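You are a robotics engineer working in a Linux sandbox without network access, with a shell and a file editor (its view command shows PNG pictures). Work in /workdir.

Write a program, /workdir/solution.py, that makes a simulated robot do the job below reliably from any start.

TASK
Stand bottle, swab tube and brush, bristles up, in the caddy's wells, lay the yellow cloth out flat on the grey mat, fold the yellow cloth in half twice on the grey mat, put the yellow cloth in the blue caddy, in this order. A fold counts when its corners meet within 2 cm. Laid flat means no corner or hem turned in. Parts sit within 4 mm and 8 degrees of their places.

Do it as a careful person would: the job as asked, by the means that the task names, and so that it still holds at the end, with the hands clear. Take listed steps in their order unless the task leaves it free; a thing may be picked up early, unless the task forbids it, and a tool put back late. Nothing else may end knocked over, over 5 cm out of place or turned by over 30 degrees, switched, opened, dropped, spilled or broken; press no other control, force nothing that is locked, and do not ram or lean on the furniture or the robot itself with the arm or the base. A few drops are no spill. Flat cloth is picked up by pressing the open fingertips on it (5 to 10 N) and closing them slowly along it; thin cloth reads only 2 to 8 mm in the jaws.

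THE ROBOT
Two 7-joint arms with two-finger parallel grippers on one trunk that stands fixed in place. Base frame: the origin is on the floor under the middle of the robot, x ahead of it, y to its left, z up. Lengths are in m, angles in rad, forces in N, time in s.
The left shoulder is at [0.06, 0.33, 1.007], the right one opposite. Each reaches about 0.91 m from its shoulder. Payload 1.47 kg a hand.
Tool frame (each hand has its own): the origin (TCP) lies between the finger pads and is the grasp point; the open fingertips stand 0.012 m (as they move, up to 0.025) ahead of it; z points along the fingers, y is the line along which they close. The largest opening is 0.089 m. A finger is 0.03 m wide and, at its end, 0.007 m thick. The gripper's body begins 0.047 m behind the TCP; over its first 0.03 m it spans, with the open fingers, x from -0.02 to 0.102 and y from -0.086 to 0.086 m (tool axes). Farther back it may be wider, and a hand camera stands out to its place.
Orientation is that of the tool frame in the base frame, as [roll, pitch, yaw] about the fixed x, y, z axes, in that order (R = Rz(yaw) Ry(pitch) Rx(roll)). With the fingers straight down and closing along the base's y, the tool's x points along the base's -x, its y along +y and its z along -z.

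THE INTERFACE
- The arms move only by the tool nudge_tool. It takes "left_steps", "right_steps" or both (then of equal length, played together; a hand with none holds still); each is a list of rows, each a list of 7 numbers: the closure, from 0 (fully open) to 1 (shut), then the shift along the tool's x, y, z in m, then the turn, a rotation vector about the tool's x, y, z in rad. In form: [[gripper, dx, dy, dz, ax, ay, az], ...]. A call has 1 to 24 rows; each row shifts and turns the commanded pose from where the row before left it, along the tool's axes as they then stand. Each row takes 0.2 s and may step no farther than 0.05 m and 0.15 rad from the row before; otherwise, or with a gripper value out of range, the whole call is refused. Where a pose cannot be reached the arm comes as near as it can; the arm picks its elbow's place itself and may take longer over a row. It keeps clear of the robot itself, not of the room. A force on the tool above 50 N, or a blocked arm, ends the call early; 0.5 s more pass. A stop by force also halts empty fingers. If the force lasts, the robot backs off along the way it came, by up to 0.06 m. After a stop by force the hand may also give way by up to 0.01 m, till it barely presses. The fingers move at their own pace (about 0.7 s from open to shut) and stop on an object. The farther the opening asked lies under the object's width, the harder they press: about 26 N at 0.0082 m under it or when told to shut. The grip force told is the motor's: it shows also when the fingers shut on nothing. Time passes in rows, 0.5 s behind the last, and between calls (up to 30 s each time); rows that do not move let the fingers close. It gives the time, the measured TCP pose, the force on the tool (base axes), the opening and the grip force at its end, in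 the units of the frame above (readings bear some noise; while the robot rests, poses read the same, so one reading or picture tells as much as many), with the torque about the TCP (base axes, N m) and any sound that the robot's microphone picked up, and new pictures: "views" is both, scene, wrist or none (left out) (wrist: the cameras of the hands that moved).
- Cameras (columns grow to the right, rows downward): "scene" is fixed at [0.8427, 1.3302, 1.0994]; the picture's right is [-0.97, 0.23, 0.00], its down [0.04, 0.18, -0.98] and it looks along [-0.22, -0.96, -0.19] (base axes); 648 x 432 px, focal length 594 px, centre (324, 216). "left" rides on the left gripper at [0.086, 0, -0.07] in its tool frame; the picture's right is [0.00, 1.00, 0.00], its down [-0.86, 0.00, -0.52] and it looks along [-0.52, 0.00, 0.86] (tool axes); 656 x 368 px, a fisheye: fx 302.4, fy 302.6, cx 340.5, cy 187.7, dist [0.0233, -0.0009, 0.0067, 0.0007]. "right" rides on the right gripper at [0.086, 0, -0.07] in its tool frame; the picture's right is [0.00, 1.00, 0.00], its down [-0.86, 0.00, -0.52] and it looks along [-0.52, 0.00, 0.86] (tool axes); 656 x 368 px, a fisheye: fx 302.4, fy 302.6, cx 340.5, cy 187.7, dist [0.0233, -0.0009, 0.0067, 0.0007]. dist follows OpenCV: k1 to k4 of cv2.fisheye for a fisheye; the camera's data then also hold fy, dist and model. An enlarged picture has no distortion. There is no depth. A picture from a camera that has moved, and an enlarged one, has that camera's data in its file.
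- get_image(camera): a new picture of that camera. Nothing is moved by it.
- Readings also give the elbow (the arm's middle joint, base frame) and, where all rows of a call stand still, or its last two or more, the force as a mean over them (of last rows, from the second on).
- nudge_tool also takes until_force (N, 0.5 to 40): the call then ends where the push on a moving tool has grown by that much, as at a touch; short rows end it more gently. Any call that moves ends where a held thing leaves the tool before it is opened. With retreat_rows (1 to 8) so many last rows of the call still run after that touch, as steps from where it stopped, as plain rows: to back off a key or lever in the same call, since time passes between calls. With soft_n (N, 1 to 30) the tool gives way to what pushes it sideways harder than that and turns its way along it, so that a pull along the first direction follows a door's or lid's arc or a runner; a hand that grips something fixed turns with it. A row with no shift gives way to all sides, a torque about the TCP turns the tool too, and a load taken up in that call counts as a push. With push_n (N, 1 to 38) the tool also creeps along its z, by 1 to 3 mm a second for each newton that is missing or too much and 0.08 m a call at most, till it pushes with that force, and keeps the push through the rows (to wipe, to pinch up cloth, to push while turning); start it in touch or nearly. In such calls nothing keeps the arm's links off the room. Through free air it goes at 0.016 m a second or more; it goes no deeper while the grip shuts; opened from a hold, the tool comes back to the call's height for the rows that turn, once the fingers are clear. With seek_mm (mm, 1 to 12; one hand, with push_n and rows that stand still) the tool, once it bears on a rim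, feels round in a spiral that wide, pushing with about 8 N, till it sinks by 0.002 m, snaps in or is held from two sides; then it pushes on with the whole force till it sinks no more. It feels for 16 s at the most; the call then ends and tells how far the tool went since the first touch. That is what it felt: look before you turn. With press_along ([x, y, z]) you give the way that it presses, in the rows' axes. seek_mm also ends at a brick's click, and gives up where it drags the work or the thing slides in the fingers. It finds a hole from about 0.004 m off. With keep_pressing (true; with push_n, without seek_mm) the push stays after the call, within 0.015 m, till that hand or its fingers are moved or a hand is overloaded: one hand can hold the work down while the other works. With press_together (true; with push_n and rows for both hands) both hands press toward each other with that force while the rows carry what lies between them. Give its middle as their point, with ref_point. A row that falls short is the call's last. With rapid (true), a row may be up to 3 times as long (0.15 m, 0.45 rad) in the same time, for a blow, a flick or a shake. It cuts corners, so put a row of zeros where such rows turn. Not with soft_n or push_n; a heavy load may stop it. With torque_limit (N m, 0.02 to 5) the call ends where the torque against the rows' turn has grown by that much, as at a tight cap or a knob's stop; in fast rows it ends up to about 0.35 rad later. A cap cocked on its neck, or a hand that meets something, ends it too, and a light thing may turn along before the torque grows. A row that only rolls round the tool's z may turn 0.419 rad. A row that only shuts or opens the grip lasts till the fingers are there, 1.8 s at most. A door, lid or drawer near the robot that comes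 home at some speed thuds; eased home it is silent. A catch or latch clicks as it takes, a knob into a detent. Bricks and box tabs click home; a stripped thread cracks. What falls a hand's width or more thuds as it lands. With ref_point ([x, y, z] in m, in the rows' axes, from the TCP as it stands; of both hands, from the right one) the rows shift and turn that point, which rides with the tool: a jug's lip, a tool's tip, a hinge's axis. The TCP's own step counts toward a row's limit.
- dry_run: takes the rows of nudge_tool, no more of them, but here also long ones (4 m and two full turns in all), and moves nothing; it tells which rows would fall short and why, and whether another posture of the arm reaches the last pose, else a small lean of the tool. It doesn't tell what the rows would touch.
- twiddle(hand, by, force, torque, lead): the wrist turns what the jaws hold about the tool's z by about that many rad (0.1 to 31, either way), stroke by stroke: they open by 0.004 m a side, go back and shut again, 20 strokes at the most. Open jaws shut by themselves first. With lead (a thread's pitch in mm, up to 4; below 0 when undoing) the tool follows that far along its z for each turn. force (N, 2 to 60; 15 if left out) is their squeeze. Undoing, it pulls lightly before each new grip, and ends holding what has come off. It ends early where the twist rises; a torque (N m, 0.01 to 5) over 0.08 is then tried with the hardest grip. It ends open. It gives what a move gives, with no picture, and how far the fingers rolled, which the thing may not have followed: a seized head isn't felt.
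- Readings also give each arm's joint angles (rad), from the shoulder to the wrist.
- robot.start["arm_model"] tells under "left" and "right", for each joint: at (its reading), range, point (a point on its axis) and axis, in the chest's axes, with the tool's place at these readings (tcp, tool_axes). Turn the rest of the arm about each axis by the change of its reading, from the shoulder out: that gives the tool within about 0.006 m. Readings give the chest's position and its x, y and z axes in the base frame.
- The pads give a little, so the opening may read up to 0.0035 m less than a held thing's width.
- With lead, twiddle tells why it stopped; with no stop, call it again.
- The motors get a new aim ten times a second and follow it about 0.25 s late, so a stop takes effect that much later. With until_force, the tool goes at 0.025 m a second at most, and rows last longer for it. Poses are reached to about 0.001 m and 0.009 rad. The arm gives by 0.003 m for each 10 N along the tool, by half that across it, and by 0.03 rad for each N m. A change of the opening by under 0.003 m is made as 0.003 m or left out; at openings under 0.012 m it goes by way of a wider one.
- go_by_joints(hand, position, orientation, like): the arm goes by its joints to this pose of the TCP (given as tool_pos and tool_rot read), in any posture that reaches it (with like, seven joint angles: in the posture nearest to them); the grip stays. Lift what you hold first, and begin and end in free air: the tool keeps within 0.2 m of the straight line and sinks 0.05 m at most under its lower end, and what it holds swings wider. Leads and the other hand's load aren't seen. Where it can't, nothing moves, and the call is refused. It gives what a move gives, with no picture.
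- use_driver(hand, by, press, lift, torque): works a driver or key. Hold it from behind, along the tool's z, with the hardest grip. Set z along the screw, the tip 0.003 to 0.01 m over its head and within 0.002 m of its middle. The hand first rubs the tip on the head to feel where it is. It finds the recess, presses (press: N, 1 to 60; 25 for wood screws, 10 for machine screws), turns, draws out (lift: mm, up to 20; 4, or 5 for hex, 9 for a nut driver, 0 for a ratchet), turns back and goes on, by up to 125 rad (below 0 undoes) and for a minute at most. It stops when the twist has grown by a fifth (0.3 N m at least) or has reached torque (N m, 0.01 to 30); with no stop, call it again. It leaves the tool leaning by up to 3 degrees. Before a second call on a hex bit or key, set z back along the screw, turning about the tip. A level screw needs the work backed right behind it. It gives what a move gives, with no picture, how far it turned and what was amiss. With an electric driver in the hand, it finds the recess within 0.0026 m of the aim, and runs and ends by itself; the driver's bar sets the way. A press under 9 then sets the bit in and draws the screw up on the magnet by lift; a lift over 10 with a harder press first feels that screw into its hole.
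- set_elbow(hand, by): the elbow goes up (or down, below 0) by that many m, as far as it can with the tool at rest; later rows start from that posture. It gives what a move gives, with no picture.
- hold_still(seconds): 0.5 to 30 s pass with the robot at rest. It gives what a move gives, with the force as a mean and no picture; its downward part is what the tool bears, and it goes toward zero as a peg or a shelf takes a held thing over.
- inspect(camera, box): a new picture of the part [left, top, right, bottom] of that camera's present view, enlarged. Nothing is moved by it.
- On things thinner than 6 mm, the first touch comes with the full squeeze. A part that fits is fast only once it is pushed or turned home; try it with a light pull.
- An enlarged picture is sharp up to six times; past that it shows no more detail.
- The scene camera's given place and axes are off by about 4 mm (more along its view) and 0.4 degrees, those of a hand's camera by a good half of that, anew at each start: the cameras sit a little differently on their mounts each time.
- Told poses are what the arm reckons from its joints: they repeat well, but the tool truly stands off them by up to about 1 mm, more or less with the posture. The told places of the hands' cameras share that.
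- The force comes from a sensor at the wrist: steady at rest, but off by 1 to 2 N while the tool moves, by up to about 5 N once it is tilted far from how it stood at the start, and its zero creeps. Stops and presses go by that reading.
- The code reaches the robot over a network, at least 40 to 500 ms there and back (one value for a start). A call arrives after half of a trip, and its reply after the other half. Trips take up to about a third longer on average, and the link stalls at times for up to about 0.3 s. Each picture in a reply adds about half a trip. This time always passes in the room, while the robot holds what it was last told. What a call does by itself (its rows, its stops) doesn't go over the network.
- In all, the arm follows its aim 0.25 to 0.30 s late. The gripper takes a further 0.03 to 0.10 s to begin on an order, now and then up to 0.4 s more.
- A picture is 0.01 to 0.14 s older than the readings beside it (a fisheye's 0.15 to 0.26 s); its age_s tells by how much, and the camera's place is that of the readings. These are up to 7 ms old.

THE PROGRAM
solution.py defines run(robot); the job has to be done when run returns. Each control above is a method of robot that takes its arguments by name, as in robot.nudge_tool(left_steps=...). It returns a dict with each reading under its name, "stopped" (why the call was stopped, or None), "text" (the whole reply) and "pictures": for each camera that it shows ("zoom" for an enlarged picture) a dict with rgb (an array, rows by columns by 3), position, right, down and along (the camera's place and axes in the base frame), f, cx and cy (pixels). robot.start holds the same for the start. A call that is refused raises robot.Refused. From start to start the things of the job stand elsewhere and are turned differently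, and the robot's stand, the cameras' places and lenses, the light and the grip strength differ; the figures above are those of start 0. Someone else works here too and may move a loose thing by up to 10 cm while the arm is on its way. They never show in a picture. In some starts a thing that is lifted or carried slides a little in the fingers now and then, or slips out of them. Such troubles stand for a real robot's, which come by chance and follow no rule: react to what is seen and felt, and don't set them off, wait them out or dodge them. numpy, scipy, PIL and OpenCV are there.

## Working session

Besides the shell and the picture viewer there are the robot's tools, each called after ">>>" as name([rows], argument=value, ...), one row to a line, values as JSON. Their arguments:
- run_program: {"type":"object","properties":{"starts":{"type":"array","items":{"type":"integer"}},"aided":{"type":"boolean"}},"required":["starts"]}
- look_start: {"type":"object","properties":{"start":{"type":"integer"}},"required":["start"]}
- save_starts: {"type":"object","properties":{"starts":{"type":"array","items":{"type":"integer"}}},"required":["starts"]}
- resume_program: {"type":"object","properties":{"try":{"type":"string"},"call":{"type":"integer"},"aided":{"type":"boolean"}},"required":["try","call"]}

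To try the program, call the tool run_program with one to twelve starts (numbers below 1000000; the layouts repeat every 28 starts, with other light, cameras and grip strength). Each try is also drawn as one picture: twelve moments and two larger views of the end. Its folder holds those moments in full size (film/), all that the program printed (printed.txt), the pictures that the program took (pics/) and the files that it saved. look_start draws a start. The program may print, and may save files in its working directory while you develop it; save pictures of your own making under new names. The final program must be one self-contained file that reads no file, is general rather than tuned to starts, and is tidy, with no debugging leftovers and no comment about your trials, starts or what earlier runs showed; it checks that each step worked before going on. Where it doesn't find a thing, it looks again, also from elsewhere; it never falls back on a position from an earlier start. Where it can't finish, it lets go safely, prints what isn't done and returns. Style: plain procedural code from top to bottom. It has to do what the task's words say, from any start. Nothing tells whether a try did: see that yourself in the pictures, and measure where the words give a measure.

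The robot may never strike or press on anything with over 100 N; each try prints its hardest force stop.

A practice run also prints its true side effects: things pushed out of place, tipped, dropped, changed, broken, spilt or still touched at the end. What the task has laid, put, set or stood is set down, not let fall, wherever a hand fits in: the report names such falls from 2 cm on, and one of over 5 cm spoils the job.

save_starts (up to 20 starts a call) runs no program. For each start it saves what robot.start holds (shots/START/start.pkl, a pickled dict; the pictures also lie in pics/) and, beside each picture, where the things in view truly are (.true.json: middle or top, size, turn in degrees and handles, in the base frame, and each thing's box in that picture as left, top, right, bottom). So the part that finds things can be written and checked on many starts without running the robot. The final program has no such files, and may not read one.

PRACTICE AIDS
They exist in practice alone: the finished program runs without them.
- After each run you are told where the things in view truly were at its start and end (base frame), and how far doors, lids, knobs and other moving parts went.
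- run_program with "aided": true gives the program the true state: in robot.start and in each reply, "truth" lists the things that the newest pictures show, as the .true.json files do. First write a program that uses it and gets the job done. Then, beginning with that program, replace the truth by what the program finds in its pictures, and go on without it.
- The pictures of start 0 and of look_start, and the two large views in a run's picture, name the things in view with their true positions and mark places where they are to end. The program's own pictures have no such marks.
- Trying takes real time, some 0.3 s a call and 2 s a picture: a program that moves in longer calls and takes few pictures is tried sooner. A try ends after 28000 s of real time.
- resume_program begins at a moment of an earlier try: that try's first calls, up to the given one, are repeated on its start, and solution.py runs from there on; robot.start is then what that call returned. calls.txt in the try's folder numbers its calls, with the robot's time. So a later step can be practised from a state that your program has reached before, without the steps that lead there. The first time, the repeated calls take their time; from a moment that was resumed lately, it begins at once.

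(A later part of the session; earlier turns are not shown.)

```bash
cd /workdir && cat src/items.py
```

```text
# ---------------------------------------------------------------- bottle, swab tube and brush

# All lengths run from the foot. mark: the middle of the coloured part; hold: where the fingers take it.
ITEMS = {
    "bottle": {"well": 0, "radius": 0.02, "length": 0.101, "colour": "red", "mark": 0.093, "mark_radius": 0.0106, "hold": 0.066},
    "swab tube": {"well": 1, "radius": 0.0135, "length": 0.088, "colour": "green", "mark": 0.07, "mark_radius": 0.0127, "hold": 0.066},
    "brush": {"well": 2, "radius": 0.0075, "length": 0.128, "colour": "brown", "mark": 0.118, "mark_radius": 0.0065, "hold": 0.072},
}
HANDLE = 0.094  # the length of the brush's black handle
WELL_DEPTH = 0.037
BACK_TILT = -0.44  # the lean at which a lying thing is taken, to be turned upright


def floor_at(xy):
    """The height of what a thing rests on there: the mat, the tray or the bench."""
    mat = WORLD["mat"]
    if max(abs((xy[:2] - mat[:2]) @ toward(mat[2] + a)) for a in (0, np.pi / 2)) < MAT / 2:
        return WORLD["table"] + 0.002
    return WORLD["table"] + (0.004 if norm(xy[:2] - tray()[0]) < 0.12 else 0.0)


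def tray():
    """The middle of the caddy's tray and the direction from there to the wells."""
    wells = WORLD["wells"][:, :2]
    row = unit(wells[0] - wells[2])
    ahead = vec(row[1], -row[0])
    return wells[1] + 0.0075 * row - TRAY_BACK * ahead, ahead


def standing(foot):
    return {"foot": foot, "axis": UP, "stands": True}


def lying(name, foot, way):
    return {"foot": vec(foot, floor_at(foot) + ITEMS[name]["radius"]), "axis": vec(way, 0), "stands": False}


def middle_of(name, item):
    return (item["foot"] + item["axis"] * ITEMS[name]["length"] / 2)[:2]


def see_brush(cam, centre, half, res):
    """The lying brush: a small brown tuft with a dark, straight handle leading away from it."""
    view = top_view(cam, floor_at(centre) + 0.0075, centre, half, res)
    shade = cv2.GaussianBlur(np.log(view["rgb"].max(2) + 0.03), (0, 0), 0.0006 / res)
    mark, best = ITEMS["brush"]["mark"], (0.12, None)
    along = np.linspace(0.008, HANDLE - 0.008, 14)[:, None] - mark

    def darkness(tuft, angles, gap):
        way, side = toward(angles).T[:, None], toward(angles + np.pi / 2).T[:, None]
        line = tuft + along * way
        steps = [sample(view, shade, line + k * (0.0075 + gap) * side) - sample(view, shade, line + k * (0.0075 - gap) * side) for k in (-1, 1)]
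        return (np.clip(np.minimum(*steps), -0.2, 0.5) * sample(view, view["seen"], line) * (line[..., 0] > WORLD["edge"] - 0.02)).mean(-1)

    for patch in patches(view, opened(view, coloured(view, "brown") & ~coloured(view, "cloth"), 0.005), 0.00009)[:25]:
        points = places(view, patch)
        if np.ptp(points, axis=0).max() > 0.05 or points[:, 0].mean() < WORLD["edge"]:
            continue
        tuft, angles = points.mean(0), np.linspace(-np.pi, np.pi, 180)
        angle = angles[np.argmax(darkness(tuft, angles, 0.005))]
        angles = angle + np.linspace(-0.12, 0.12, 25)
        for at in tuft + np.outer(np.linspace(-0.005, 0.005, 11), toward(angle + np.pi / 2)):
            score = darkness(at, angles, 0.004) + darkness(at, angles, 0.002)
            if score.max() / 2 > best[0]:
                way = toward(angles[np.argmax(score)])
                best = (score.max() / 2, lying("brush", at - mark * way, way))
    return best[1]


def see_mark(cam, name, centre, half, res, foot_z):
    """Where the coloured part of a standing thing is and how wide it looks, as a share of its true width."""
    spec = ITEMS[name]
    view = top_view(cam, foot_z + spec["mark"], centre, half, res)
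    found = patches(view, opened(view, coloured(view, spec["colour"]), 0.003), 0.6 * spec["mark_radius"] ** 2)
    if not found:
        return None, 0
    first = places(view, found[0]).mean(0)
    mask = np.any([m for m in found if norm(places(view, m).mean(0) - first) < 0.05], 0)
    top = (cam["position"][2] - foot_z - spec["length"]) / (cam["position"][2] - view["z"])
    return places(view, mask).mean(0), ndimage.distance_transform_edt(ndimage.binary_fill_holes(mask)).max() * res * top / spec["mark_radius"]


def see_fallen(cam, name, centre):
    """A bottle or tube that lies on its side: the coloured part gives its place, the outline its direction."""
    spec = ITEMS[name]
    view = top_view(cam, floor_at(centre) + spec["radius"], centre, 0.16, 0.0007)
    found = patches(view, opened(view, coloured(view, spec["colour"]), 0.003), 0.00012)
    if not found:
        return None
    marks = [places(view, m).mean(0) for m in found[:2]]
    if name == "swab tube" and len(marks) == 2:
        way = unit(marks[1] - marks[0])
        return lying(name, marks[1] - 0.082 * way, way)
    shade = cv2.GaussianBlur(np.log(view["rgb"].mean(2) + 0.03), (0, 0), 1)
    s = np.linspace(0.008, spec["mark"] - 0.025, 20)[:, None]
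    scores = []
    angles = np.linspace(0, 2 * np.pi, 180, endpoint=False)
    for a in angles:
        line, side = marks[0] + (s - spec["mark"]) * toward(a), toward(a + np.pi / 2)
        steps = [sample(view, shade, line + k * (spec["radius"] + 0.002) * side) - sample(view, shade, line + k * (spec["radius"] - 0.002) * side)
                 for k in (-1, 1)]
        scores.append(sum(np.sqrt(np.median(np.abs(step))) for step in steps))
    way = toward(angles[np.argmax(ndimage.gaussian_filter1d(scores, 1.5, mode="wrap"))])
    return lying(name, marks[0] - spec["mark"] * way, way)


def glimpse(cam, name):
    """A thing's rough pose from a wide view, or None."""
    if name == "brush":
        return see_brush(cam, *BENCH, 0.0015)
    xy, _ = see_mark(cam, name, *BENCH, 0.0015, WORLD["table"])
    return None if xy is None else standing(vec(xy, floor_at(xy)))


def note_obstacles(cam):
    """Remember what stands about in this view, as (x, y, radius, top) posts."""
    for name in ITEMS:
        item = glimpse(cam, name)
        if item is not None and name not in WORLD["done"]:
            WORLD["things"][name] = item
    view = top_view(cam, WORLD["table"] + 0.01, *BENCH, 0.012)
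    cloth = patches(view, coloured(view, "yellow"), 0.004)
    if cloth:
        depth = ndimage.distance_transform_edt(cloth[0])[cloth[0]] * view["res"]
        WORLD["heap"] = np.column_stack([places(view, cloth[0]), np.full(len(depth), 0.006), WORLD["table"] + np.minimum(0.06, 1.5 * depth)])


def obstacles(name):
    posts = [np.array([[0, 0, 0, 0.0]]), WORLD["heap"]]
    for key, item in WORLD["things"].items():
        spec = ITEMS[key]
        for s in [] if key == name else np.linspace(0, spec["length"], 1 if item["stands"] else 9):
            top = item["foot"][2] + (spec["length"] if item["stands"] else spec["radius"])
            posts.append([vec((item["foot"] + s * item["axis"])[:2], spec["radius"], top)])
    middle, ahead = tray()
    side = ahead[::-1] * [-1, 1]
    for t in np.linspace(-1, 1, 15):
        for a, b in ((t, -1), (t, 1), (-1, t), (1, t), (1.25, t), (1.5, t)):
            posts.append([vec(middle + 0.106 * (a * ahead + b * side), 0.004, WORLD["table"] + BLOCK)])
    return np.vstack(posts)


def hand_points(opening):
    """Points on the outside of the fingers, the gripper's body and its camera, in the tool frame."""
    half = opening / 2
    body = [[x, side * y, z] for side in (-1, 1) for x in (-0.015, 0, 0.015)
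            for y, z in ((half, 0.024), (half + 0.008, 0.024), (half + 0.012, 0), (half + 0.025, -0.025), (half + 0.042, -0.047))]
    body += [[x, y, -0.047] for x in (0.03, 0.065, 0.102) for y in (-0.02, 0.02)]
    return np.array(body + [[-0.04, y, -0.09] for y in (-0.05, 0, 0.05)])


def clearance(p, R, opening, posts):
    """The least gap between the open hand and the posts."""
    points = p + hand_points(opening) @ R.T
    beside = np.linalg.norm(points[:, None, :2] - posts[:, :2], axis=2) - posts[:, 2]
    return float(np.maximum(beside, points[:, None, 2] - posts[:, 3]).min())


def grip_pose(name, item, heading, tilt):
    spec, R = ITEMS[name], lean(heading, tilt)
    spot = item["foot"] + spec["hold"] * item["axis"]
    if item["stands"]:
        return spot - 0.006 * R[:, 2], R
    low = floor_at(spot) + max(0.0012, spec["radius"] - 0.012)
    return vec((spot - 0.02 * R[:, 2])[:2], low + tip_drop(R, 2 * spec["radius"])), R


def choose_grip(hand, name, item, upright):
    """The best way for a hand to take a thing, as (heading, tilt), or None. upright: it is to go into its well."""
    spec, out = ITEMS[name], outward(hand, item["foot"])
    if item["stands"]:
        turns = np.linspace(-0.7, 0.7, 5) if upright else np.linspace(-1.6, 1.6, 17)
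        ways = [(out + t, tilt) for t in turns for tilt in ([LOOK_TILT] if upright else [LOOK_TILT, 0.25, 0, 0.8])]
    elif upright:
        ways = [(bearing(item["axis"]), BACK_TILT)] if abs(wrap(bearing(item["axis"]) - out)) < 1.0 else []
    else:
        ways = [(bearing(item["axis"]), tilt) for tilt in (0, 0.3, 0.6)]
        if abs(wrap(ways[0][0] - out)) > 2.3:
            ways = [(heading + np.pi, tilt) for heading, tilt in ways]
    posts, best = obstacles(name), (-np.inf, None)
    for heading, tilt in ways:
        p, R = grip_pose(name, item, heading, tilt)
        room = clearance(p, R, 2 * spec["radius"] + 0.024, posts)
        turn = abs(wrap(heading - out))
        score = min(room, 0.02) - 0.002 * turn * (1 + 2 * tilt) - 0.002 * abs(tilt - (LOOK_TILT if item["stands"] else 0))
        if min(spare_reach(hand, p, R), spare_reach(hand, p + 0.05 * UP, R)) > 0.008 and turn < 2.5 and score > best[0]:
            best = (score, (heading, tilt))
    return best[1]


def look_at_item(hand, name, item):
    """Look down on a thing from close by till it is under the camera; None if it is not there."""
    spec = ITEMS[name]
    xy = middle_of(name, item)
    for _ in range(4):
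        cam = look(hand, xy, 0.27)
        below = cam["position"][:2]
        if name == "brush":
            item = see_brush(cam, xy, 0.2, 0.0006)
        else:
            at, size = see_mark(cam, name, xy, 0.16, 0.0005, floor_at(xy))
            if at is None:
                return None
            item = standing(vec(at, floor_at(at))) if size > 0.82 else see_fallen(cam, name, at)
            if size > 1.2:
                item["foot"][2] = WORLD["table"] + BLOCK
        if item is None:
            return None
        moved, xy = norm(middle_of(name, item) - xy), middle_of(name, item)
        if norm(xy - below) < 0.025 or moved < 0.004:
            WORLD["things"][name] = item
            return item
    return None


def worker_for(xy):
    return min(HANDS, key=lambda h: norm(xy - SHOULDER[h][:2]) - (0.08 if h == "right" else 0))


def find_item(name):
    """Look for a thing where it was last known, then all over the bench."""
    item = WORLD["things"].pop(name, None)
    views = [(hand, *v) for pair in zip(*map(survey_poses, HANDS)) for hand, v in zip(HANDS, pair)]
    for view in [None, *views]:
        if view is not None:
            note_obstacles(look(*view))
            item = WORLD["things"].pop(name, None)
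        if item is not None:
            item = look_at_item(worker_for(middle_of(name, item)), name, item)
            if item is not None:
                return item
    raise Trouble(f"the {name} was not found")


def holds(hand, name):
    return abs(width(hand) - 2 * ITEMS[name]["radius"] + 0.001) < 0.005


def take(hand, name, item, heading, tilt):
    """Grip a thing and lift it a little; returns its foot and axis in the tool frame, or None."""
    spec = ITEMS[name]
    p, R = grip_pose(name, item, heading, tilt)
    make_room(hand, p)
    GRIP[hand] = closure(2 * spec["radius"] + 0.024)
    rise = spec["length"] - spec["hold"] + 0.04 if item["stands"] else 2 * spec["radius"] + 0.025
    travel(hand, p + rise * UP, R, over=0.15, rest=2)
    cam = picture(hand)
    if item["stands"]:
        at, _ = see_mark(cam, name, item["foot"], 0.05, 0.0005, item["foot"][2])
        there = at is not None and norm(at - item["foot"][:2]) < 0.009
    else:
        view = top_view(cam, item["foot"][2], item["foot"] + spec["mark"] * item["axis"], 0.006, 0.0005)
        there = coloured(view, spec["colour"]).mean() > 0.2
    if not there:
        print('not there', item)  # DEV
        return None
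    if go(hand, p, R, step=0.01, until_force=5) and pose(hand)[0][2] > p[2] + 0.004:
        show('bumped', hand)  # DEV
        shift(hand, rise * UP)
        return None
    go(hand, p, R)
    jaws(hand, closure(2 * spec["radius"] + 0.003), rows=2)
    jaws(hand, 1.0, rows=2)
    p, R = pose(hand)
    show('gripped', hand)  # DEV
    if not holds(hand, name):
        let_go(hand, name)
        return None
    shift(hand, 0.012 * UP)
    return (item["foot"] - p) @ R * [1, 0, 1], unit(item["axis"] @ R * [1, 0, 1])


def let_go(hand, name):
    jaws(hand, closure(2 * ITEMS[name]["radius"] + 0.018), rows=3)
    R = pose(hand)[1]
    if R[2, 2] > -0.6:
        shift(hand, -0.05 * R[:, 2], step=0.02)
    shift(hand, 0.08 * UP, step=0.03)


def carry(hand, name, held, foot, R):
    """Take a held thing to where its foot is at foot, just clear of what is on the way; False if it got lost."""
    spec, posts = ITEMS[name], obstacles(name)
    p0, R0 = pose(hand)
    p1 = foot - R @ held[0]
    rim = [held[0] + s * held[1] + spec["radius"] * k * d for s in np.linspace(0, spec["length"], 6) for k in (-1, 1)
           for d in (vec(0, 1, 0), np.cross(held[1], [0, 1, 0]))]
    body = np.vstack([hand_points(2 * spec["radius"]), rim])
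    spin = Rot.from_matrix(R0.T @ R).as_rotvec()
    count = int(max(norm(p1 - p0) / 0.029, norm(spin) / 0.099)) + 1
    way = [(p0 + t * (p1 - p0), R0 @ rotv(t * spin)) for t in np.linspace(0, 1, count + 1)]
    heights = []
    for p, T in way:
        points = body @ T.T + [p[0], p[1], 0]
        near = np.linalg.norm(points[:, None, :2] - posts[:, :2], axis=2) < posts[:, 2] + 0.022
        heights.append((np.where(near, posts[:, 3], WORLD["table"] + 0.002).max(1) + 0.013 - points[:, 2]).max())
    heights = np.maximum(heights, np.where(np.arange(count + 1) == count, p1[2], 0))
    heights = [max(z - 0.02 * max(abs(i - k) - 1, 0) for i, z in enumerate(heights)) for k in range(count + 1)]
    make_room(hand, p1)
    move({hand: [(vec(p[:2], z), T) for (p, T), z in zip(way, heights)] + [(p1, R)]}, step=0.036, turn=0.1, rest=2)
    show('carried', hand)  # DEV
    if holds(hand, name) and not NOW["stopped"] and norm(pose(hand)[0] - p1) < 0.008:
        return True
    WORLD["things"][name] = standing(vec(pose(hand)[0][:2], WORLD["table"]))
    if holds(hand, name):
        return carry_failed(hand, name)
    shift(hand, 0.08 * UP)
    return False


def carry_failed(hand, name):
    """Set a held thing down where it is, after its way was blocked."""
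    shift(hand, -0.16 * UP, step=0.005, until_force=4)
    let_go(hand, name)
    return False


def hand_over_place(name):
    """A free spot on the mat that both hands reach with ease."""
    posts = obstacles(name)
    spots = [on_mat(x, y) for x in (-0.11, -0.08) for y in (-0.09, -0.05, 0.0, -0.12)]
    return max(spots, key=lambda xy: min(0.09, (np.linalg.norm(posts[:, :2] - xy, axis=1) - posts[:, 2]).min()))


def pass_on(hand, name, item, way):
    """Move a thing to the mat, standing or lying so that the right hand can take it for its well."""
    spec, xy = ITEMS[name], hand_over_place(name)
    held = take(hand, name, item, *way)
    if held is None:
        return
    if item["stands"]:
        R = lean(outward(hand, xy), way[1])
        there = standing(vec(xy, floor_at(xy)))
    else:
        aim = outward("right", xy) - 0.45
        if abs(wrap(way[0] - bearing(item["axis"]))) > 1:
            aim = outward(hand, xy) + np.pi / 2
        R = lean(way[0] + aim - bearing(item["axis"]), way[1])
        there = lying(name, xy - (spec["hold"] - 0.01) * toward(aim), toward(aim))
    if carry(hand, name, held, there["foot"] + 0.012 * UP, R):
        shift(hand, -0.018 * UP, step=0.004, until_force=3)
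        show('set down', hand)  # DEV
        let_go(hand, name)
        WORLD["things"][name] = there


def refresh_wells(cam, k):
    """Measure the wells anew from a view of well k; False if that one is not where it was."""
    found = fit_well(cam, WORLD["wells"][k], WELL_RADIUS[k])
    print('well', k, WORLD["wells"][k], found)  # DEV
    if found is not None and norm(found - WORLD["wells"][k]) > 0.002:
        WORLD["wells"] += found - WORLD["wells"][k]
    return found is not None


def stand_in_well(name, item, way):
    hand, spec = "right", ITEMS[name]
    held = take(hand, name, item, *way)
    if held is None:
        return
    k = spec["well"]
    heading = outward(hand, WORLD["wells"][k])
    R = lean(heading, way[1] + (0 if item["stands"] else np.pi / 2))
    back = vec(-(0.045 if item["stands"] else 0.07) * toward(heading), 0.02)
    if not item["stands"]:
        back[:2] += 0.025 * toward(heading - np.pi / 2)
    if not carry(hand, name, held, WORLD["wells"][k] + back, R):
        return
    if not refresh_wells(picture(hand), k):
        put_back(hand, name, item, held, way)
        WORLD["wells"] = None
        return
    over = WORLD["wells"][k] - R @ held[0]
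    go(hand, over + 0.02 * UP, R, step=0.02, rest=1)
    go(hand, over + 0.012 * UP, R, step=0.02, rest=1)
    bottom = over - (WELL_DEPTH + 0.005) * UP
    go(hand, bottom, R, step=0.004, until_force=4)
    show(f'in depth {over[2] - pose(hand)[0][2]:.4f}', hand)  # DEV
    if over[2] - pose(hand)[0][2] < WELL_DEPTH - 0.012 and holds(hand, name):
        play({hand: [[1, 0, 0, 0, 0, 0, 0]] * 4}, push_n=8, seek_mm=5, press_along=(-UP @ R).tolist())
        show(f'sought depth {over[2] - pose(hand)[0][2]:.4f}', hand); print(NOW['text'][-300:])  # DEV
    if over[2] - pose(hand)[0][2] < 0.015 and holds(hand, name):
        shift(hand, 0.03 * UP)
        put_back(hand, name, item, held, way)
        return
    let_go(hand, name)
    WORLD["things"][name] = standing(WORLD["wells"][k] - WELL_DEPTH * UP)


def put_back(hand, name, item, held, way):
    """Return a held thing to where it was taken, for a fresh grip."""
    if carry(hand, name, held, item["foot"] + 0.02 * UP, lean(*way)):
        shift(hand, -0.04 * UP, step=0.004, until_force=3)
        let_go(hand, name)
        WORLD["things"][name] = item


def in_well(name):
    """Look whether a thing stands in its well, top up and all the way down."""
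    spec = ITEMS[name]
    foot = WORLD["wells"][spec["well"]] - WELL_DEPTH * UP
    cam = look("right", foot, 0.29)
    at, size = see_mark(cam, name, foot, 0.04, 0.0004, foot[2])
    print('in well?', name, at, size, foot)  # DEV
    return at is not None and norm(at - foot[:2]) < 0.009 and 0.75 < size < (1.5 if name == "brush" else 1.15)


def put_away(name):
    for _ in range(9):
        if WORLD["wells"] is None:
            calibrate_on_wells()
        item = find_item(name)
        print(name, middle_of(name, item), item["stands"], (truth(name.split()[-1]) or {}).get('centre'))  # DEV
        way = choose_grip("right", name, item, True)
        settled = floor_at(item["foot"] + [0, 0.03, 0]) == floor_at(item["foot"] - [0, 0.03, 0])
        if way is not None and settled and worker_for(middle_of(name, item)) == "right":
            stand_in_well(name, item, way)
            last = WORLD["things"].get(name)
            if WORLD["wells"] is not None and last is not None and norm((last["foot"] - WORLD["wells"][ITEMS[name]["well"]])[:2]) < 0.03 and in_well(name):
                WORLD["done"].append(name)
                return
            continue
        hand = worker_for(middle_of(name, item))
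        for hand in (hand, other(hand)):
            way = choose_grip(hand, name, item, False)
            if way is not None:
                pass_on(hand, name, item, way)
                break
        else:
            raise Trouble(f"the {name} is out of reach")
    raise Trouble(f"the {name} did not go into its well")


def get_ready():
    """Bring the arms into their plain posture and measure the bench, the mat and the caddy."""
    for hand in HANDS:
        unwind(hand, *view_pose(hand, *next(survey_poses(hand))))
    find_mat()
    WORLD["table"] = feel_height("right", on_mat(-0.11, -0.11)) - 0.002
    WORLD["table_doubt"] = 0.0005
    print('table', WORLD["table"], WORLD["mat"], WORLD["edge"])  # DEV
    calibrate_on_wells()
    note_obstacles(look("left", *next(survey_poses("left"))))
```

```bash
cd /workdir && cat src/bench.py src/dev.py src/e5.py tools/off.py tools/build.py; ls runs/009_start1; cat runs/009_start1/log.txt | head -100
```

```text
# ---------------------------------------------------------------- the caddy and the mat

BLOCK = 0.04  # height of the caddy's block of wells
WELL_AT = np.array([0.0695, 0.0, -0.06])  # bottle, tube and brush well along that block
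WELL_RADIUS = np.array([0.021, 0.0142, 0.008])
TRAY_BACK = 0.136  # from the row of wells to the middle of the tray
MAT = 0.356
BENCH = (np.array([0.74, 0.1]), np.array([0.3, 0.66]))  # middle and half size of the region searched


def rim_contrast(view, shade, middles, radius):
    """How much darker the picture gets across circles about middles; poor if any side lacks the step."""
    ring = toward(np.linspace(0, 2 * np.pi, 48, endpoint=False)).T
    gap = max(0.0008, 1.2 * view["res"])
    outer, inner = (middles[..., None, :] + (radius + d) * ring for d in (gap, -gap))
    step = np.clip(sample(view, shade, outer) - sample(view, shade, inner), -0.3, 0.45)
    return (step * (sample(view, view["seen"], outer) > 0.5)).mean(-1)


def blue_shade(view):
    return cv2.GaussianBlur(np.log(view["rgb"][..., 2] + 0.03), (0, 0), 0.0003 / view["res"])


def spot_wells(cam):
    """Search a wide view for the row of wells; returns their rough places with the rim's height, or None."""
    best = (0.1, None)
    for z in WORLD["table"] + BLOCK + np.array([0, -0.02, 0.02]):
        wide = top_view(cam, z, *BENCH, 0.003)
        for patch in patches(wide, coloured(wide, "blue"), 0.015)[:2]:
            middle = places(wide, patch).mean(0)
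            view = top_view(cam, z, middle, 0.2, 0.001)
            shade = blue_shade(view)
            inside = ndimage.binary_erosion(ndimage.binary_fill_holes(coloured(view, "blue")), iterations=8)
            fit = np.full((3, *inside.shape), -0.3, np.float32)
            for k in range(3):
                fit[k][inside] = rim_contrast(view, shade, places(view, inside), WELL_RADIUS[k])
            near = ndimage.maximum_filter(fit, (1, 5, 5))
            peaks = (fit[1] == near[1]) & (fit[1] > 0.06)
            ways = toward(np.linspace(0, 2 * np.pi, 240, endpoint=False)).T
            for xy in places(view, peaks):
                score = np.min([sample(view, near[k], xy + WELL_AT[k] * ways) for k in range(3)], 0)
                if score.max() > best[0]:
                    way = unit(ways[score > 0.98 * score.max()].mean(0))
                    best = (score.max(), np.array([vec(xy + at * way, z) for at in WELL_AT]))
    return best[1]


def fit_well(cam, guess, radius, within=0.008):
    """The middle of the well's rim near guess, or None."""
    view = top_view(cam, guess[2], guess, radius + within + 0.006, 0.00025)
    shade = blue_shade(view)
    offsets = np.arange(-within, within, 0.0006)
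    grid = guess[:2] + np.dstack(np.meshgrid(offsets, offsets)).reshape(-1, 2)
    start = vec(grid[np.argmax(rim_contrast(view, shade, grid, radius))], radius) * 1000
    found = optimize.minimize(lambda v: -rim_contrast(view, shade, v[:2] / 1000, v[2] / 1000), start, method="Nelder-Mead",
                              options={"initial_simplex": start + np.vstack([np.zeros(3), 0.5 * np.eye(3)]), "xatol": 0.02})
    ring = found.x[:2] / 1000 + (radius + 0.002) * toward(np.linspace(0, 6.2, 32)).T
    if -found.fun < 0.15 or abs(found.x[2] / 1000 - radius) > 0.0025 or sample(view, coloured(view, "blue"), ring).mean() < 0.8:
        return None
    return vec(found.x[:2] / 1000, guess[2])


def survey_poses(hand):
    """Wide views of the bench, the hand's own half first."""
    side = 1 if hand == "left" else -1
    for x, y, turn in ((0.61, 0.3, 0), (0.54, 0.16, 0), (0.70, 0.42, 0), (0.62, 0.05, -0.5), (0.56, 0.48, 0.3)):
        yield vec(x, 0.12 + side * y), 0.37, side * turn


def find_caddy(hand="right"):
    for xy, height, heading in survey_poses(hand):
        wells = spot_wells(look(hand, xy, height, heading))
        if wells is not None:
            return wells
    raise Trouble("the caddy was not found")


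def calibrate_on_wells(hand="right"):
    """Look at the wells from several sides; solve for their places and for the error of the camera's mount."""
    for _ in range(3):
        wells = find_caddy(hand)
        sights = []
        for k, height, turn in ((1, 0.27, 0.0), (0, 0.2, -0.95), (1, 0.19, 0.0), (2, 0.2, 0.95)):
            cam = look(hand, wells[k], height, outward(hand, wells[k]) + turn)
            found = [fit_well(cam, wells[j], WELL_RADIUS[j], 0.012) for j in range(3)]
            sights += [(cam, j, project(cam, found[j])) for j in range(3) if found[j] is not None]
        if len(sights) < 9:
            continue
        spread = vec([0.003] * 3, [0.005] * 3, 0.01)

        def misfit(v):
            points = np.column_stack([v[7:13].reshape(3, 2), np.full(3, v[13])])
            pixels = [project(corrected(cam, v[:7] * spread), points[j]) - uv for cam, j, uv in sights]
            return vec(*pixels, 0.5 * v[:7], (v[13] - WORLD["table"] - BLOCK) / WORLD["table_doubt"])

        found = optimize.least_squares(misfit, vec(np.zeros(7), wells[:, :2].ravel(), wells[0, 2]), loss="soft_l1", x_scale="jac")
        if np.percentile(np.abs(found.fun), 85) < 2:
            RIG[hand] = found.x[:7] * spread
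            WORLD["wells"] = np.column_stack([found.x[7:13].reshape(3, 2), np.full(3, found.x[13])])
            print("calib", RIG[hand], WORLD["wells"], np.abs(found.fun).max(), len(sights))  # DEV
            return
    raise Trouble("the caddy's wells could not be measured")


def fit_mat(cam):
    """Middle and turn of the grey mat, from the darker square on the white bench; None if it is not in view."""
    view = top_view(cam, WORLD["table"] + 0.002, *BENCH, 0.002)
    _, sat, val = cv2.split(cv2.cvtColor(view["rgb"], cv2.COLOR_RGB2HSV))
    shade = cv2.GaussianBlur(np.log(val + 0.03), (0, 0), 0.7)
    plain = view["seen"] & (sat < 0.25)
    along = np.linspace(-0.46, 0.46, 24) * MAT

    def edges(v, gap):
        middle, turn = v[..., None, :2], v[..., None, 2]
        steps = []
        for k in range(4):
            n = np.stack([np.cos(turn + k * np.pi / 2), np.sin(turn + k * np.pi / 2)], -1)
            line = middle + along[:, None] * (n[..., ::-1] * [-1, 1])
            outer, inner = line + (MAT / 2 + gap) * n, line + (MAT / 2 - gap) * n
            usable = (sample(view, plain, outer) > 0.9) & (sample(view, plain, inner) > 0.9)
            steps.append((np.clip(sample(view, shade, outer) - sample(view, shade, inner), -0.2, 0.35) * usable).mean(-1))
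        return np.array(steps)

    axes = [np.arange(m - h + 0.15, m + h - 0.15, 0.012) for m, h in zip(*BENCH)] + [np.arange(-0.75, 0.8, 0.075)]
    grid = np.stack(np.meshgrid(*axes), -1).reshape(-1, 3)
    v = grid[np.argmax(edges(grid, 0.012).sum(0))]
    for gap, size in ((0.008, 0.003), (0.004, 0.001)):
        grid = v + size * np.stack(np.meshgrid(*[np.arange(-4, 5)] * 3), -1).reshape(-1, 3) * [1, 1, 4]
        score = edges(grid, gap).sum(0)
        v = grid[score > 0.99 * score.max()].mean(0)
    return v if np.sort(edges(v, 0.005))[1] > 0.1 else None


def find_mat(hand="right"):
    """Find the mat, and the bench's near edge beside it."""
    for xy, height, heading in [(vec(0.68, 0.04), 0.38, 0.0), *survey_poses(hand)]:
        cam = look(hand, xy, height, heading)
        mat = fit_mat(cam)
        if mat is not None:
            view = top_view(cam, WORLD["table"], mat, 0.35, 0.003)
            white = patches(view, view["seen"] & (view["rgb"].min(2) > 0.72), 0.002)
            WORLD.update(mat=mat, edge=min([mat[0] - MAT / 2] + [np.percentile(places(view, m)[:, 0], 0.5) for m in white[:2]]))
            return
    raise Trouble("the grey mat was not found")


def on_mat(x, y):
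    """The base-frame place of a point given from the mat's middle, along the mat's sides."""
    mat = WORLD["mat"]
    return mat[:2] + x * toward(mat[2]) + y * toward(mat[2] + np.pi / 2)


def feel_height(hand, xy):
    """Touch the bare mat at xy with a fingertip; returns the height of its top."""
    GRIP[hand] = closure(0.022)
    R = lean(outward(hand, xy), 0)
    travel(hand, vec(xy, WORLD["table"] + 0.06), R)
    if not shift(hand, -0.07 * UP, step=0.005, until_force=4):
        raise Trouble("the mat was not felt where it was seen")
    z = pose(hand)[0][2] - tip_ahead(width(hand))
    shift(hand, 0.05 * UP)
    return z
import pickle as _pk, time as _tm, os as _os
np.set_printoptions(precision=4, suppress=True, linewidth=200)

_print=print
def print(*a):
    with open('log.txt','a') as f: _print(*a,file=f)


def show(tag, hand=None):
    s = f"[{NOW['time']:.1f}] {tag} stop={(NOW.get('stopped') or '')[:70]}"
    for h in ([hand] if hand else HANDS):
        s += f" | {h[0]} p={pose(h)[0]} w={width(h):.4f} gf={NOW[h+'_gripper_force']} F={NOW[h+'_ft_force']}"
    print(s)


def truth(name):
    for t in NOW.get("truth", []) or []:
        if name in t["name"]:
            return t


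def cl(tag):
    t=truth('cloth')
    if t: print('   ',tag,'own',str(t.get('own_corners')).replace(' ',''),'open',t.get('lies_open'),'top',t.get('top_z'), {k:v for k,v in t.items() if k not in ('name','centre','corners','own_corners','lies_open','top_z','box')} or '')
    return t


def dev_begin(robot, **world):
    RIG.update(robot=robot, left=np.zeros(7), right=np.zeros(7))
    NOW.update(robot.start)
    WORLD.update(table=0.74, table_doubt=0.001)
    WORLD.update(world)
    for h in HANDS:
        GRIP[h] = 1.0 if NOW[h + "_gripper_force"] > 4 else float(np.clip(1 - NOW[h + "_gripper_width"] / OPEN, 0, 1))
def run(robot):
    dev_begin(robot, done=[], things={}, heap=np.zeros((0,4)))
    t0=_tm.time()
    get_ready()
    print(WORLD['things'])
    for name in ITEMS:
        put_away(name); show('done '+name); print(_tm.time()-t0)
    park('right'); park('left')
# offline access to the program's functions and to saved pictures
import json,glob,numpy as np,cv2,os
from PIL import Image
from scipy.spatial.transform import Rotation as Rot
def use(g,*names):
    for n in names: exec(compile(open(f'/workdir/src/{n}.py').read(),n,'exec'),g)
    g['WORLD'].update(table=0.74,table_doubt=0.001); np.set_printoptions(precision=4,suppress=True,linewidth=200)
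C=np.array([[0,1,0],[-0.8567,0,-0.5158],[-0.5158,0,0.8567]])
def load(path,opening=0.089):
    cam=json.load(open(path.replace('.png','.json')))
    cam={k:(np.array(v) if isinstance(v,list) else v) for k,v in cam.items()}
    cam['rgb']=np.array(Image.open(path).convert('RGB'))
    R=np.array([cam['right'],cam['down'],cam['along']]).T@C
    cam['tool']=(cam['position']-R@np.array([0.086,0,-0.07]),R); cam['opening']=opening
    return cam
def u8(view):
    im=np.clip(view['rgb']*215,0,255).astype(np.uint8); im[~view['seen']]//=2; im[~view['seen'],0]+=90; return np.ascontiguousarray(im)
def px(view,xy):
    r,c=(np.asarray(xy)[:2]-view['origin'])/view['res']; return int(round(c)),int(round(r))
def sheet(ims,cols,path='/workdir/out/t.jpg'):
    h=max(i.shape[0] for i in ims); w=max(i.shape[1] for i in ims)
    m=np.zeros((h*((len(ims)+cols-1)//cols),w*cols,3),np.uint8)
    for k,i in enumerate(ims): m[k//cols*h:k//cols*h+i.shape[0],k%cols*w:k%cols*w+i.shape[1]]=i
    Image.fromarray(m).save(path,quality=90)
import sys,pickle
model=pickle.load(open('/workdir/shots/0/start.pkl','rb'))['arm_model']
out=''
for f in sys.argv[1:]:
    s=open(f'/workdir/src/{f}.py').read()
    if f=='dev': s=s.replace('%r',repr(pickle.dumps(model)),1)
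    out+=s+'\n\n'
open('/workdir/solution.py','w').write(out.rstrip()+'\n')
compile(out,'solution.py','exec')
calls.txt
film
film.png
log.txt
pics
printed.txt
solution.py
table 0.7403036363636364 [ 0.7114  0.1341 -0.0003] 0.49935714285714305
calib [ 0.0004  0.0022 -0.0015 -0.0002 -0.0004 -0.0071  0.0059] [[ 0.7824 -0.1279  0.7803]
 [ 0.7827 -0.1978  0.7803]
 [ 0.7835 -0.258   0.7803]] 1.4427303289913596 11
{'bottle': {'foot': array([0.5355, 0.3355, 0.7403]), 'axis': array([0., 0., 1.]), 'stands': True}, 'swab tube': {'foot': array([0.517 , 0.6386, 0.7403]), 'axis': array([0., 0., 1.]), 'stands': True}, 'brush': {'foot': array([0.5736, 0.5621, 0.7478]), 'axis': array([-0.0463, -0.9989,  0.    ]), 'stands': False}}
bottle [0.5352 0.3353] True [0.534, 0.335, 0.79]
[45.4] gripped stop= | l p=[0.5326 0.3346 0.8118] w=0.0400 gf=27.9 F=[-0.3, 0.3, 0.4]
[49.7] carried stop= | l p=[0.599  0.0457 0.8261] w=0.0400 gf=27.7 F=[-0.4, 0.3, -0.7]
[51.4] set down stop=stopped in row 5 (left hand): the force on the tool changed by as much | l p=[0.5993 0.0453 0.8138] w=0.0400 gf=27.7 F=[-0.2, 0.5, 0.6]
bottle [0.6011 0.0469] True [0.601, 0.046, 0.792]
[69.5] gripped stop= | r p=[0.5985 0.0445 0.8134] w=0.0397 gf=28.1 F=[-0.1, 0.2, 0.7]
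[73.5] carried stop= | r p=[ 0.7368 -0.1405  0.8711] w=0.0397 gf=28.0 F=[0.0, 0.3, -0.3]
well 0 [ 0.7824 -0.1279  0.7803] [ 0.7827 -0.1274  0.7803]
[79.6] in depth 0.0358 stop=stopped in row 14 (right hand): the force on the tool changed by as mu | r p=[ 0.7794 -0.1281  0.8156] w=0.0397 gf=28.1 F=[0.1, 0.4, 0.9]
in well? bottle [ 0.7814 -0.1274] 0.9940731673795794 [ 0.7824 -0.1279  0.7433]
[83.6] done bottle stop= | l p=[0.5005 0.5004 0.9995] w=0.0576 gf=0.0 F=[-0.3, -0.1, 0.5] | r p=[ 0.7463 -0.1382  0.9266] w=0.0890 gf=0.0 F=[0.2, 0.1, 0.9]
94.41144871711731
swab tube [0.518  0.6143] True [0.517, 0.615, 0.784]
[94.4] gripped stop= | l p=[0.5154 0.6129 0.8117] w=0.0259 gf=27.5 F=[-0.1, 0.1, 0.4]
[102.8] carried stop= | l p=[0.5972 0.0457 0.8277] w=0.0259 gf=28.0 F=[0.3, 0.5, 0.1]
[104.4] set down stop=stopped in row 5 (left hand): the force on the tool changed by as much | l p=[0.5968 0.0455 0.8138] w=0.0259 gf=27.5 F=[0.6, 0.2, 0.6]
swab tube [0.5984 0.0461] True [0.599, 0.045, 0.786]
[122.0] gripped stop= | r p=[0.5959 0.0446 0.8125] w=0.0259 gf=28.0 F=[0.0, 0.4, 0.7]
[126.6] carried stop= | r p=[ 0.7364 -0.2065  0.8711] w=0.0259 gf=27.4 F=[-0.3, 0.4, 0.9]
well 1 [ 0.7827 -0.1978  0.7803] [ 0.782  -0.1976  0.7803]
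[132.6] in depth 0.0361 stop=stopped in row 14 (right hand): the force on the tool changed by as mu | r p=[ 0.7803 -0.1972  0.8144] w=0.0259 gf=27.3 F=[-0.3, -0.1, 1.2]
in well? swab tube [ 0.7819 -0.1967] 1.0089900075231728 [ 0.7827 -0.1978  0.7433]
[136.8] done swab tube stop= | l p=[0.5002 0.4985 1.0007] w=0.0451 gf=0.0 F=[-0.1, 0.2, 0.3] | r p=[ 0.7468 -0.2046  0.9272] w=0.0890 gf=0.0 F=[-0.3, 0.2, 0.8]
156.12573862075806
brush [0.5698 0.497 ] False [0.568, 0.497, 0.747]
[149.6] gripped stop= | l p=[0.5695 0.4886 0.7666] w=0.0147 gf=26.9 F=[-0.3, 0.1, 0.1]
[157.6] carried stop= | l p=[0.6117 0.0458 0.7816] w=0.0144 gf=26.6 F=[-0.1, 0.3, -0.3]
[159.3] set down stop=stopped in row 5 (left hand): the force on the tool changed by as much | l p=[0.6121 0.0457 0.7683] w=0.0144 gf=26.8 F=[-0.3, 0.3, 0.1]
brush [0.6064 0.0463] False [0.605, 0.045, 0.749]
[176.7] gripped stop= | r p=[0.6147 0.0472 0.7688] w=0.0147 gf=27.7 F=[-0.2, -0.4, 0.3]
[179.1] carried stop= | r p=[0.6122 0.0465 0.7814] w=0.0147 gf=27.3 F=[0.1, -0.3, 0.1]
[180.8] set down stop=stopped in row 5 (right hand): the force on the tool changed by as muc | r p=[0.612  0.0465 0.7694] w=0.0147 gf=27.5 F=[0.0, -0.7, 1.0]
brush [0.604  0.0463] False [0.602, 0.045, 0.749]
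not there {'foot': array([0.5408, 0.0363, 0.7498]), 'axis': array([0.9876, 0.1573, 0.    ]), 'stands': False}
brush [ 0.6222 -0.0053] False [0.62, -0.005, 0.75]
[202.2] gripped stop= | r p=[ 0.6302 -0.0057  0.7687] w=0.0147 gf=27.1 F=[-0.3, -0.5, 0.4]
[204.9] carried stop= | r p=[0.611  0.0464 0.7809] w=0.0147 gf=27.6 F=[-0.1, -0.5, 0.1]
[206.5] set down stop=stopped in row 5 (right hand): the force on the tool changed by as muc | r p=[0.6113 0.0468 0.7686] w=0.0147 gf=26.9 F=[0.0, -0.3, 0.7]
brush [0.603  0.0473] False [0.601, 0.047, 0.75]
[220.3] gripped stop= | r p=[0.6101 0.0491 0.7684] w=0.0147 gf=26.7 F=[-0.4, -0.3, 0.6]
[222.9] carried stop= | r p=[0.611  0.0457 0.7797] w=0.0147 gf=26.8 F=[0.0, 0.1, 0.3]
[224.4] set down stop=stopped in row 5 (right hand): the force on the tool changed by as muc | r p=[0.6112 0.0456 0.7684] w=0.0144 gf=27.1 F=[-0.5, -0.1, 0.7]
brush [0.6035 0.0446] False [0.601, 0.044, 0.749]
[237.8] gripped stop= | r p=[0.612  0.0463 0.7689] w=0.0147 gf=26.7 F=[-0.3, -0.4, 0.3]
[240.2] carried stop= | r p=[0.6119 0.0462 0.781 ] w=0.0147 gf=27.0 F=[0.0, -0.3, 0.0]
[241.8] set down stop=stopped in row 5 (right hand): the force on the tool changed by as muc | r p=[0.6124 0.0467 0.7689] w=0.0147 gf=27.3 F=[-0.2, 0.1, 0.6]
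brush [0.6039 0.0458] False [0.602, 0.045, 0.749]
[255.6] gripped stop= | r p=[0.6118 0.0471 0.7685] w=0.0144 gf=27.0 F=[-0.4, -0.2, 0.3]
[258.0] carried stop= | r p=[0.6117 0.0457 0.7809] w=0.0144 gf=27.4 F=[-0.1, -0.1, 0.3]
[259.6] set down stop=stopped in row 5 (right hand): the force on the tool changed by as muc | r p=[0.612  0.0465 0.7684] w=0.0144 gf=26.6 F=[-0.7, -0.4, 0.8]
brush [0.6039 0.0457] False [0.602, 0.045, 0.749]
[273.2] gripped stop= | r p=[0.6116 0.0471 0.7684] w=0.0147 gf=26.5 F=[-0.5, -0.2, 0.3]
[275.6] carried stop= | r p=[0.6118 0.0459 0.7809] w=0.0147 gf=27.0 F=[-0.1, -0.4, 0.2]
[277.2] set down stop=stopped in row 5 (right hand): the force on the tool changed by as muc | r p=[0.6124 0.0459 0.7684] w=0.0147 gf=27.3 F=[-0.3, -0.1, 1.1]
brush [0.6039 0.0452] False [0.602, 0.044, 0.749]
[290.9] gripped stop= | r p=[0.6124 0.0464 0.7689] w=0.0147 gf=27.6 F=[-0.4, -0.1, 0.4]
[293.3] carried stop= | r p=[0.6118 0.0466 0.7804] w=0.0147 gf=27.4 F=[0.0, -0.3, 0.1]
[294.9] set down stop=stopped in row 5 (right hand): the force on the tool changed by as muc | r p=[0.6125 0.0463 0.7691] w=0.0147 gf=27.6 F=[-0.3, -0.3, 0.7]
```

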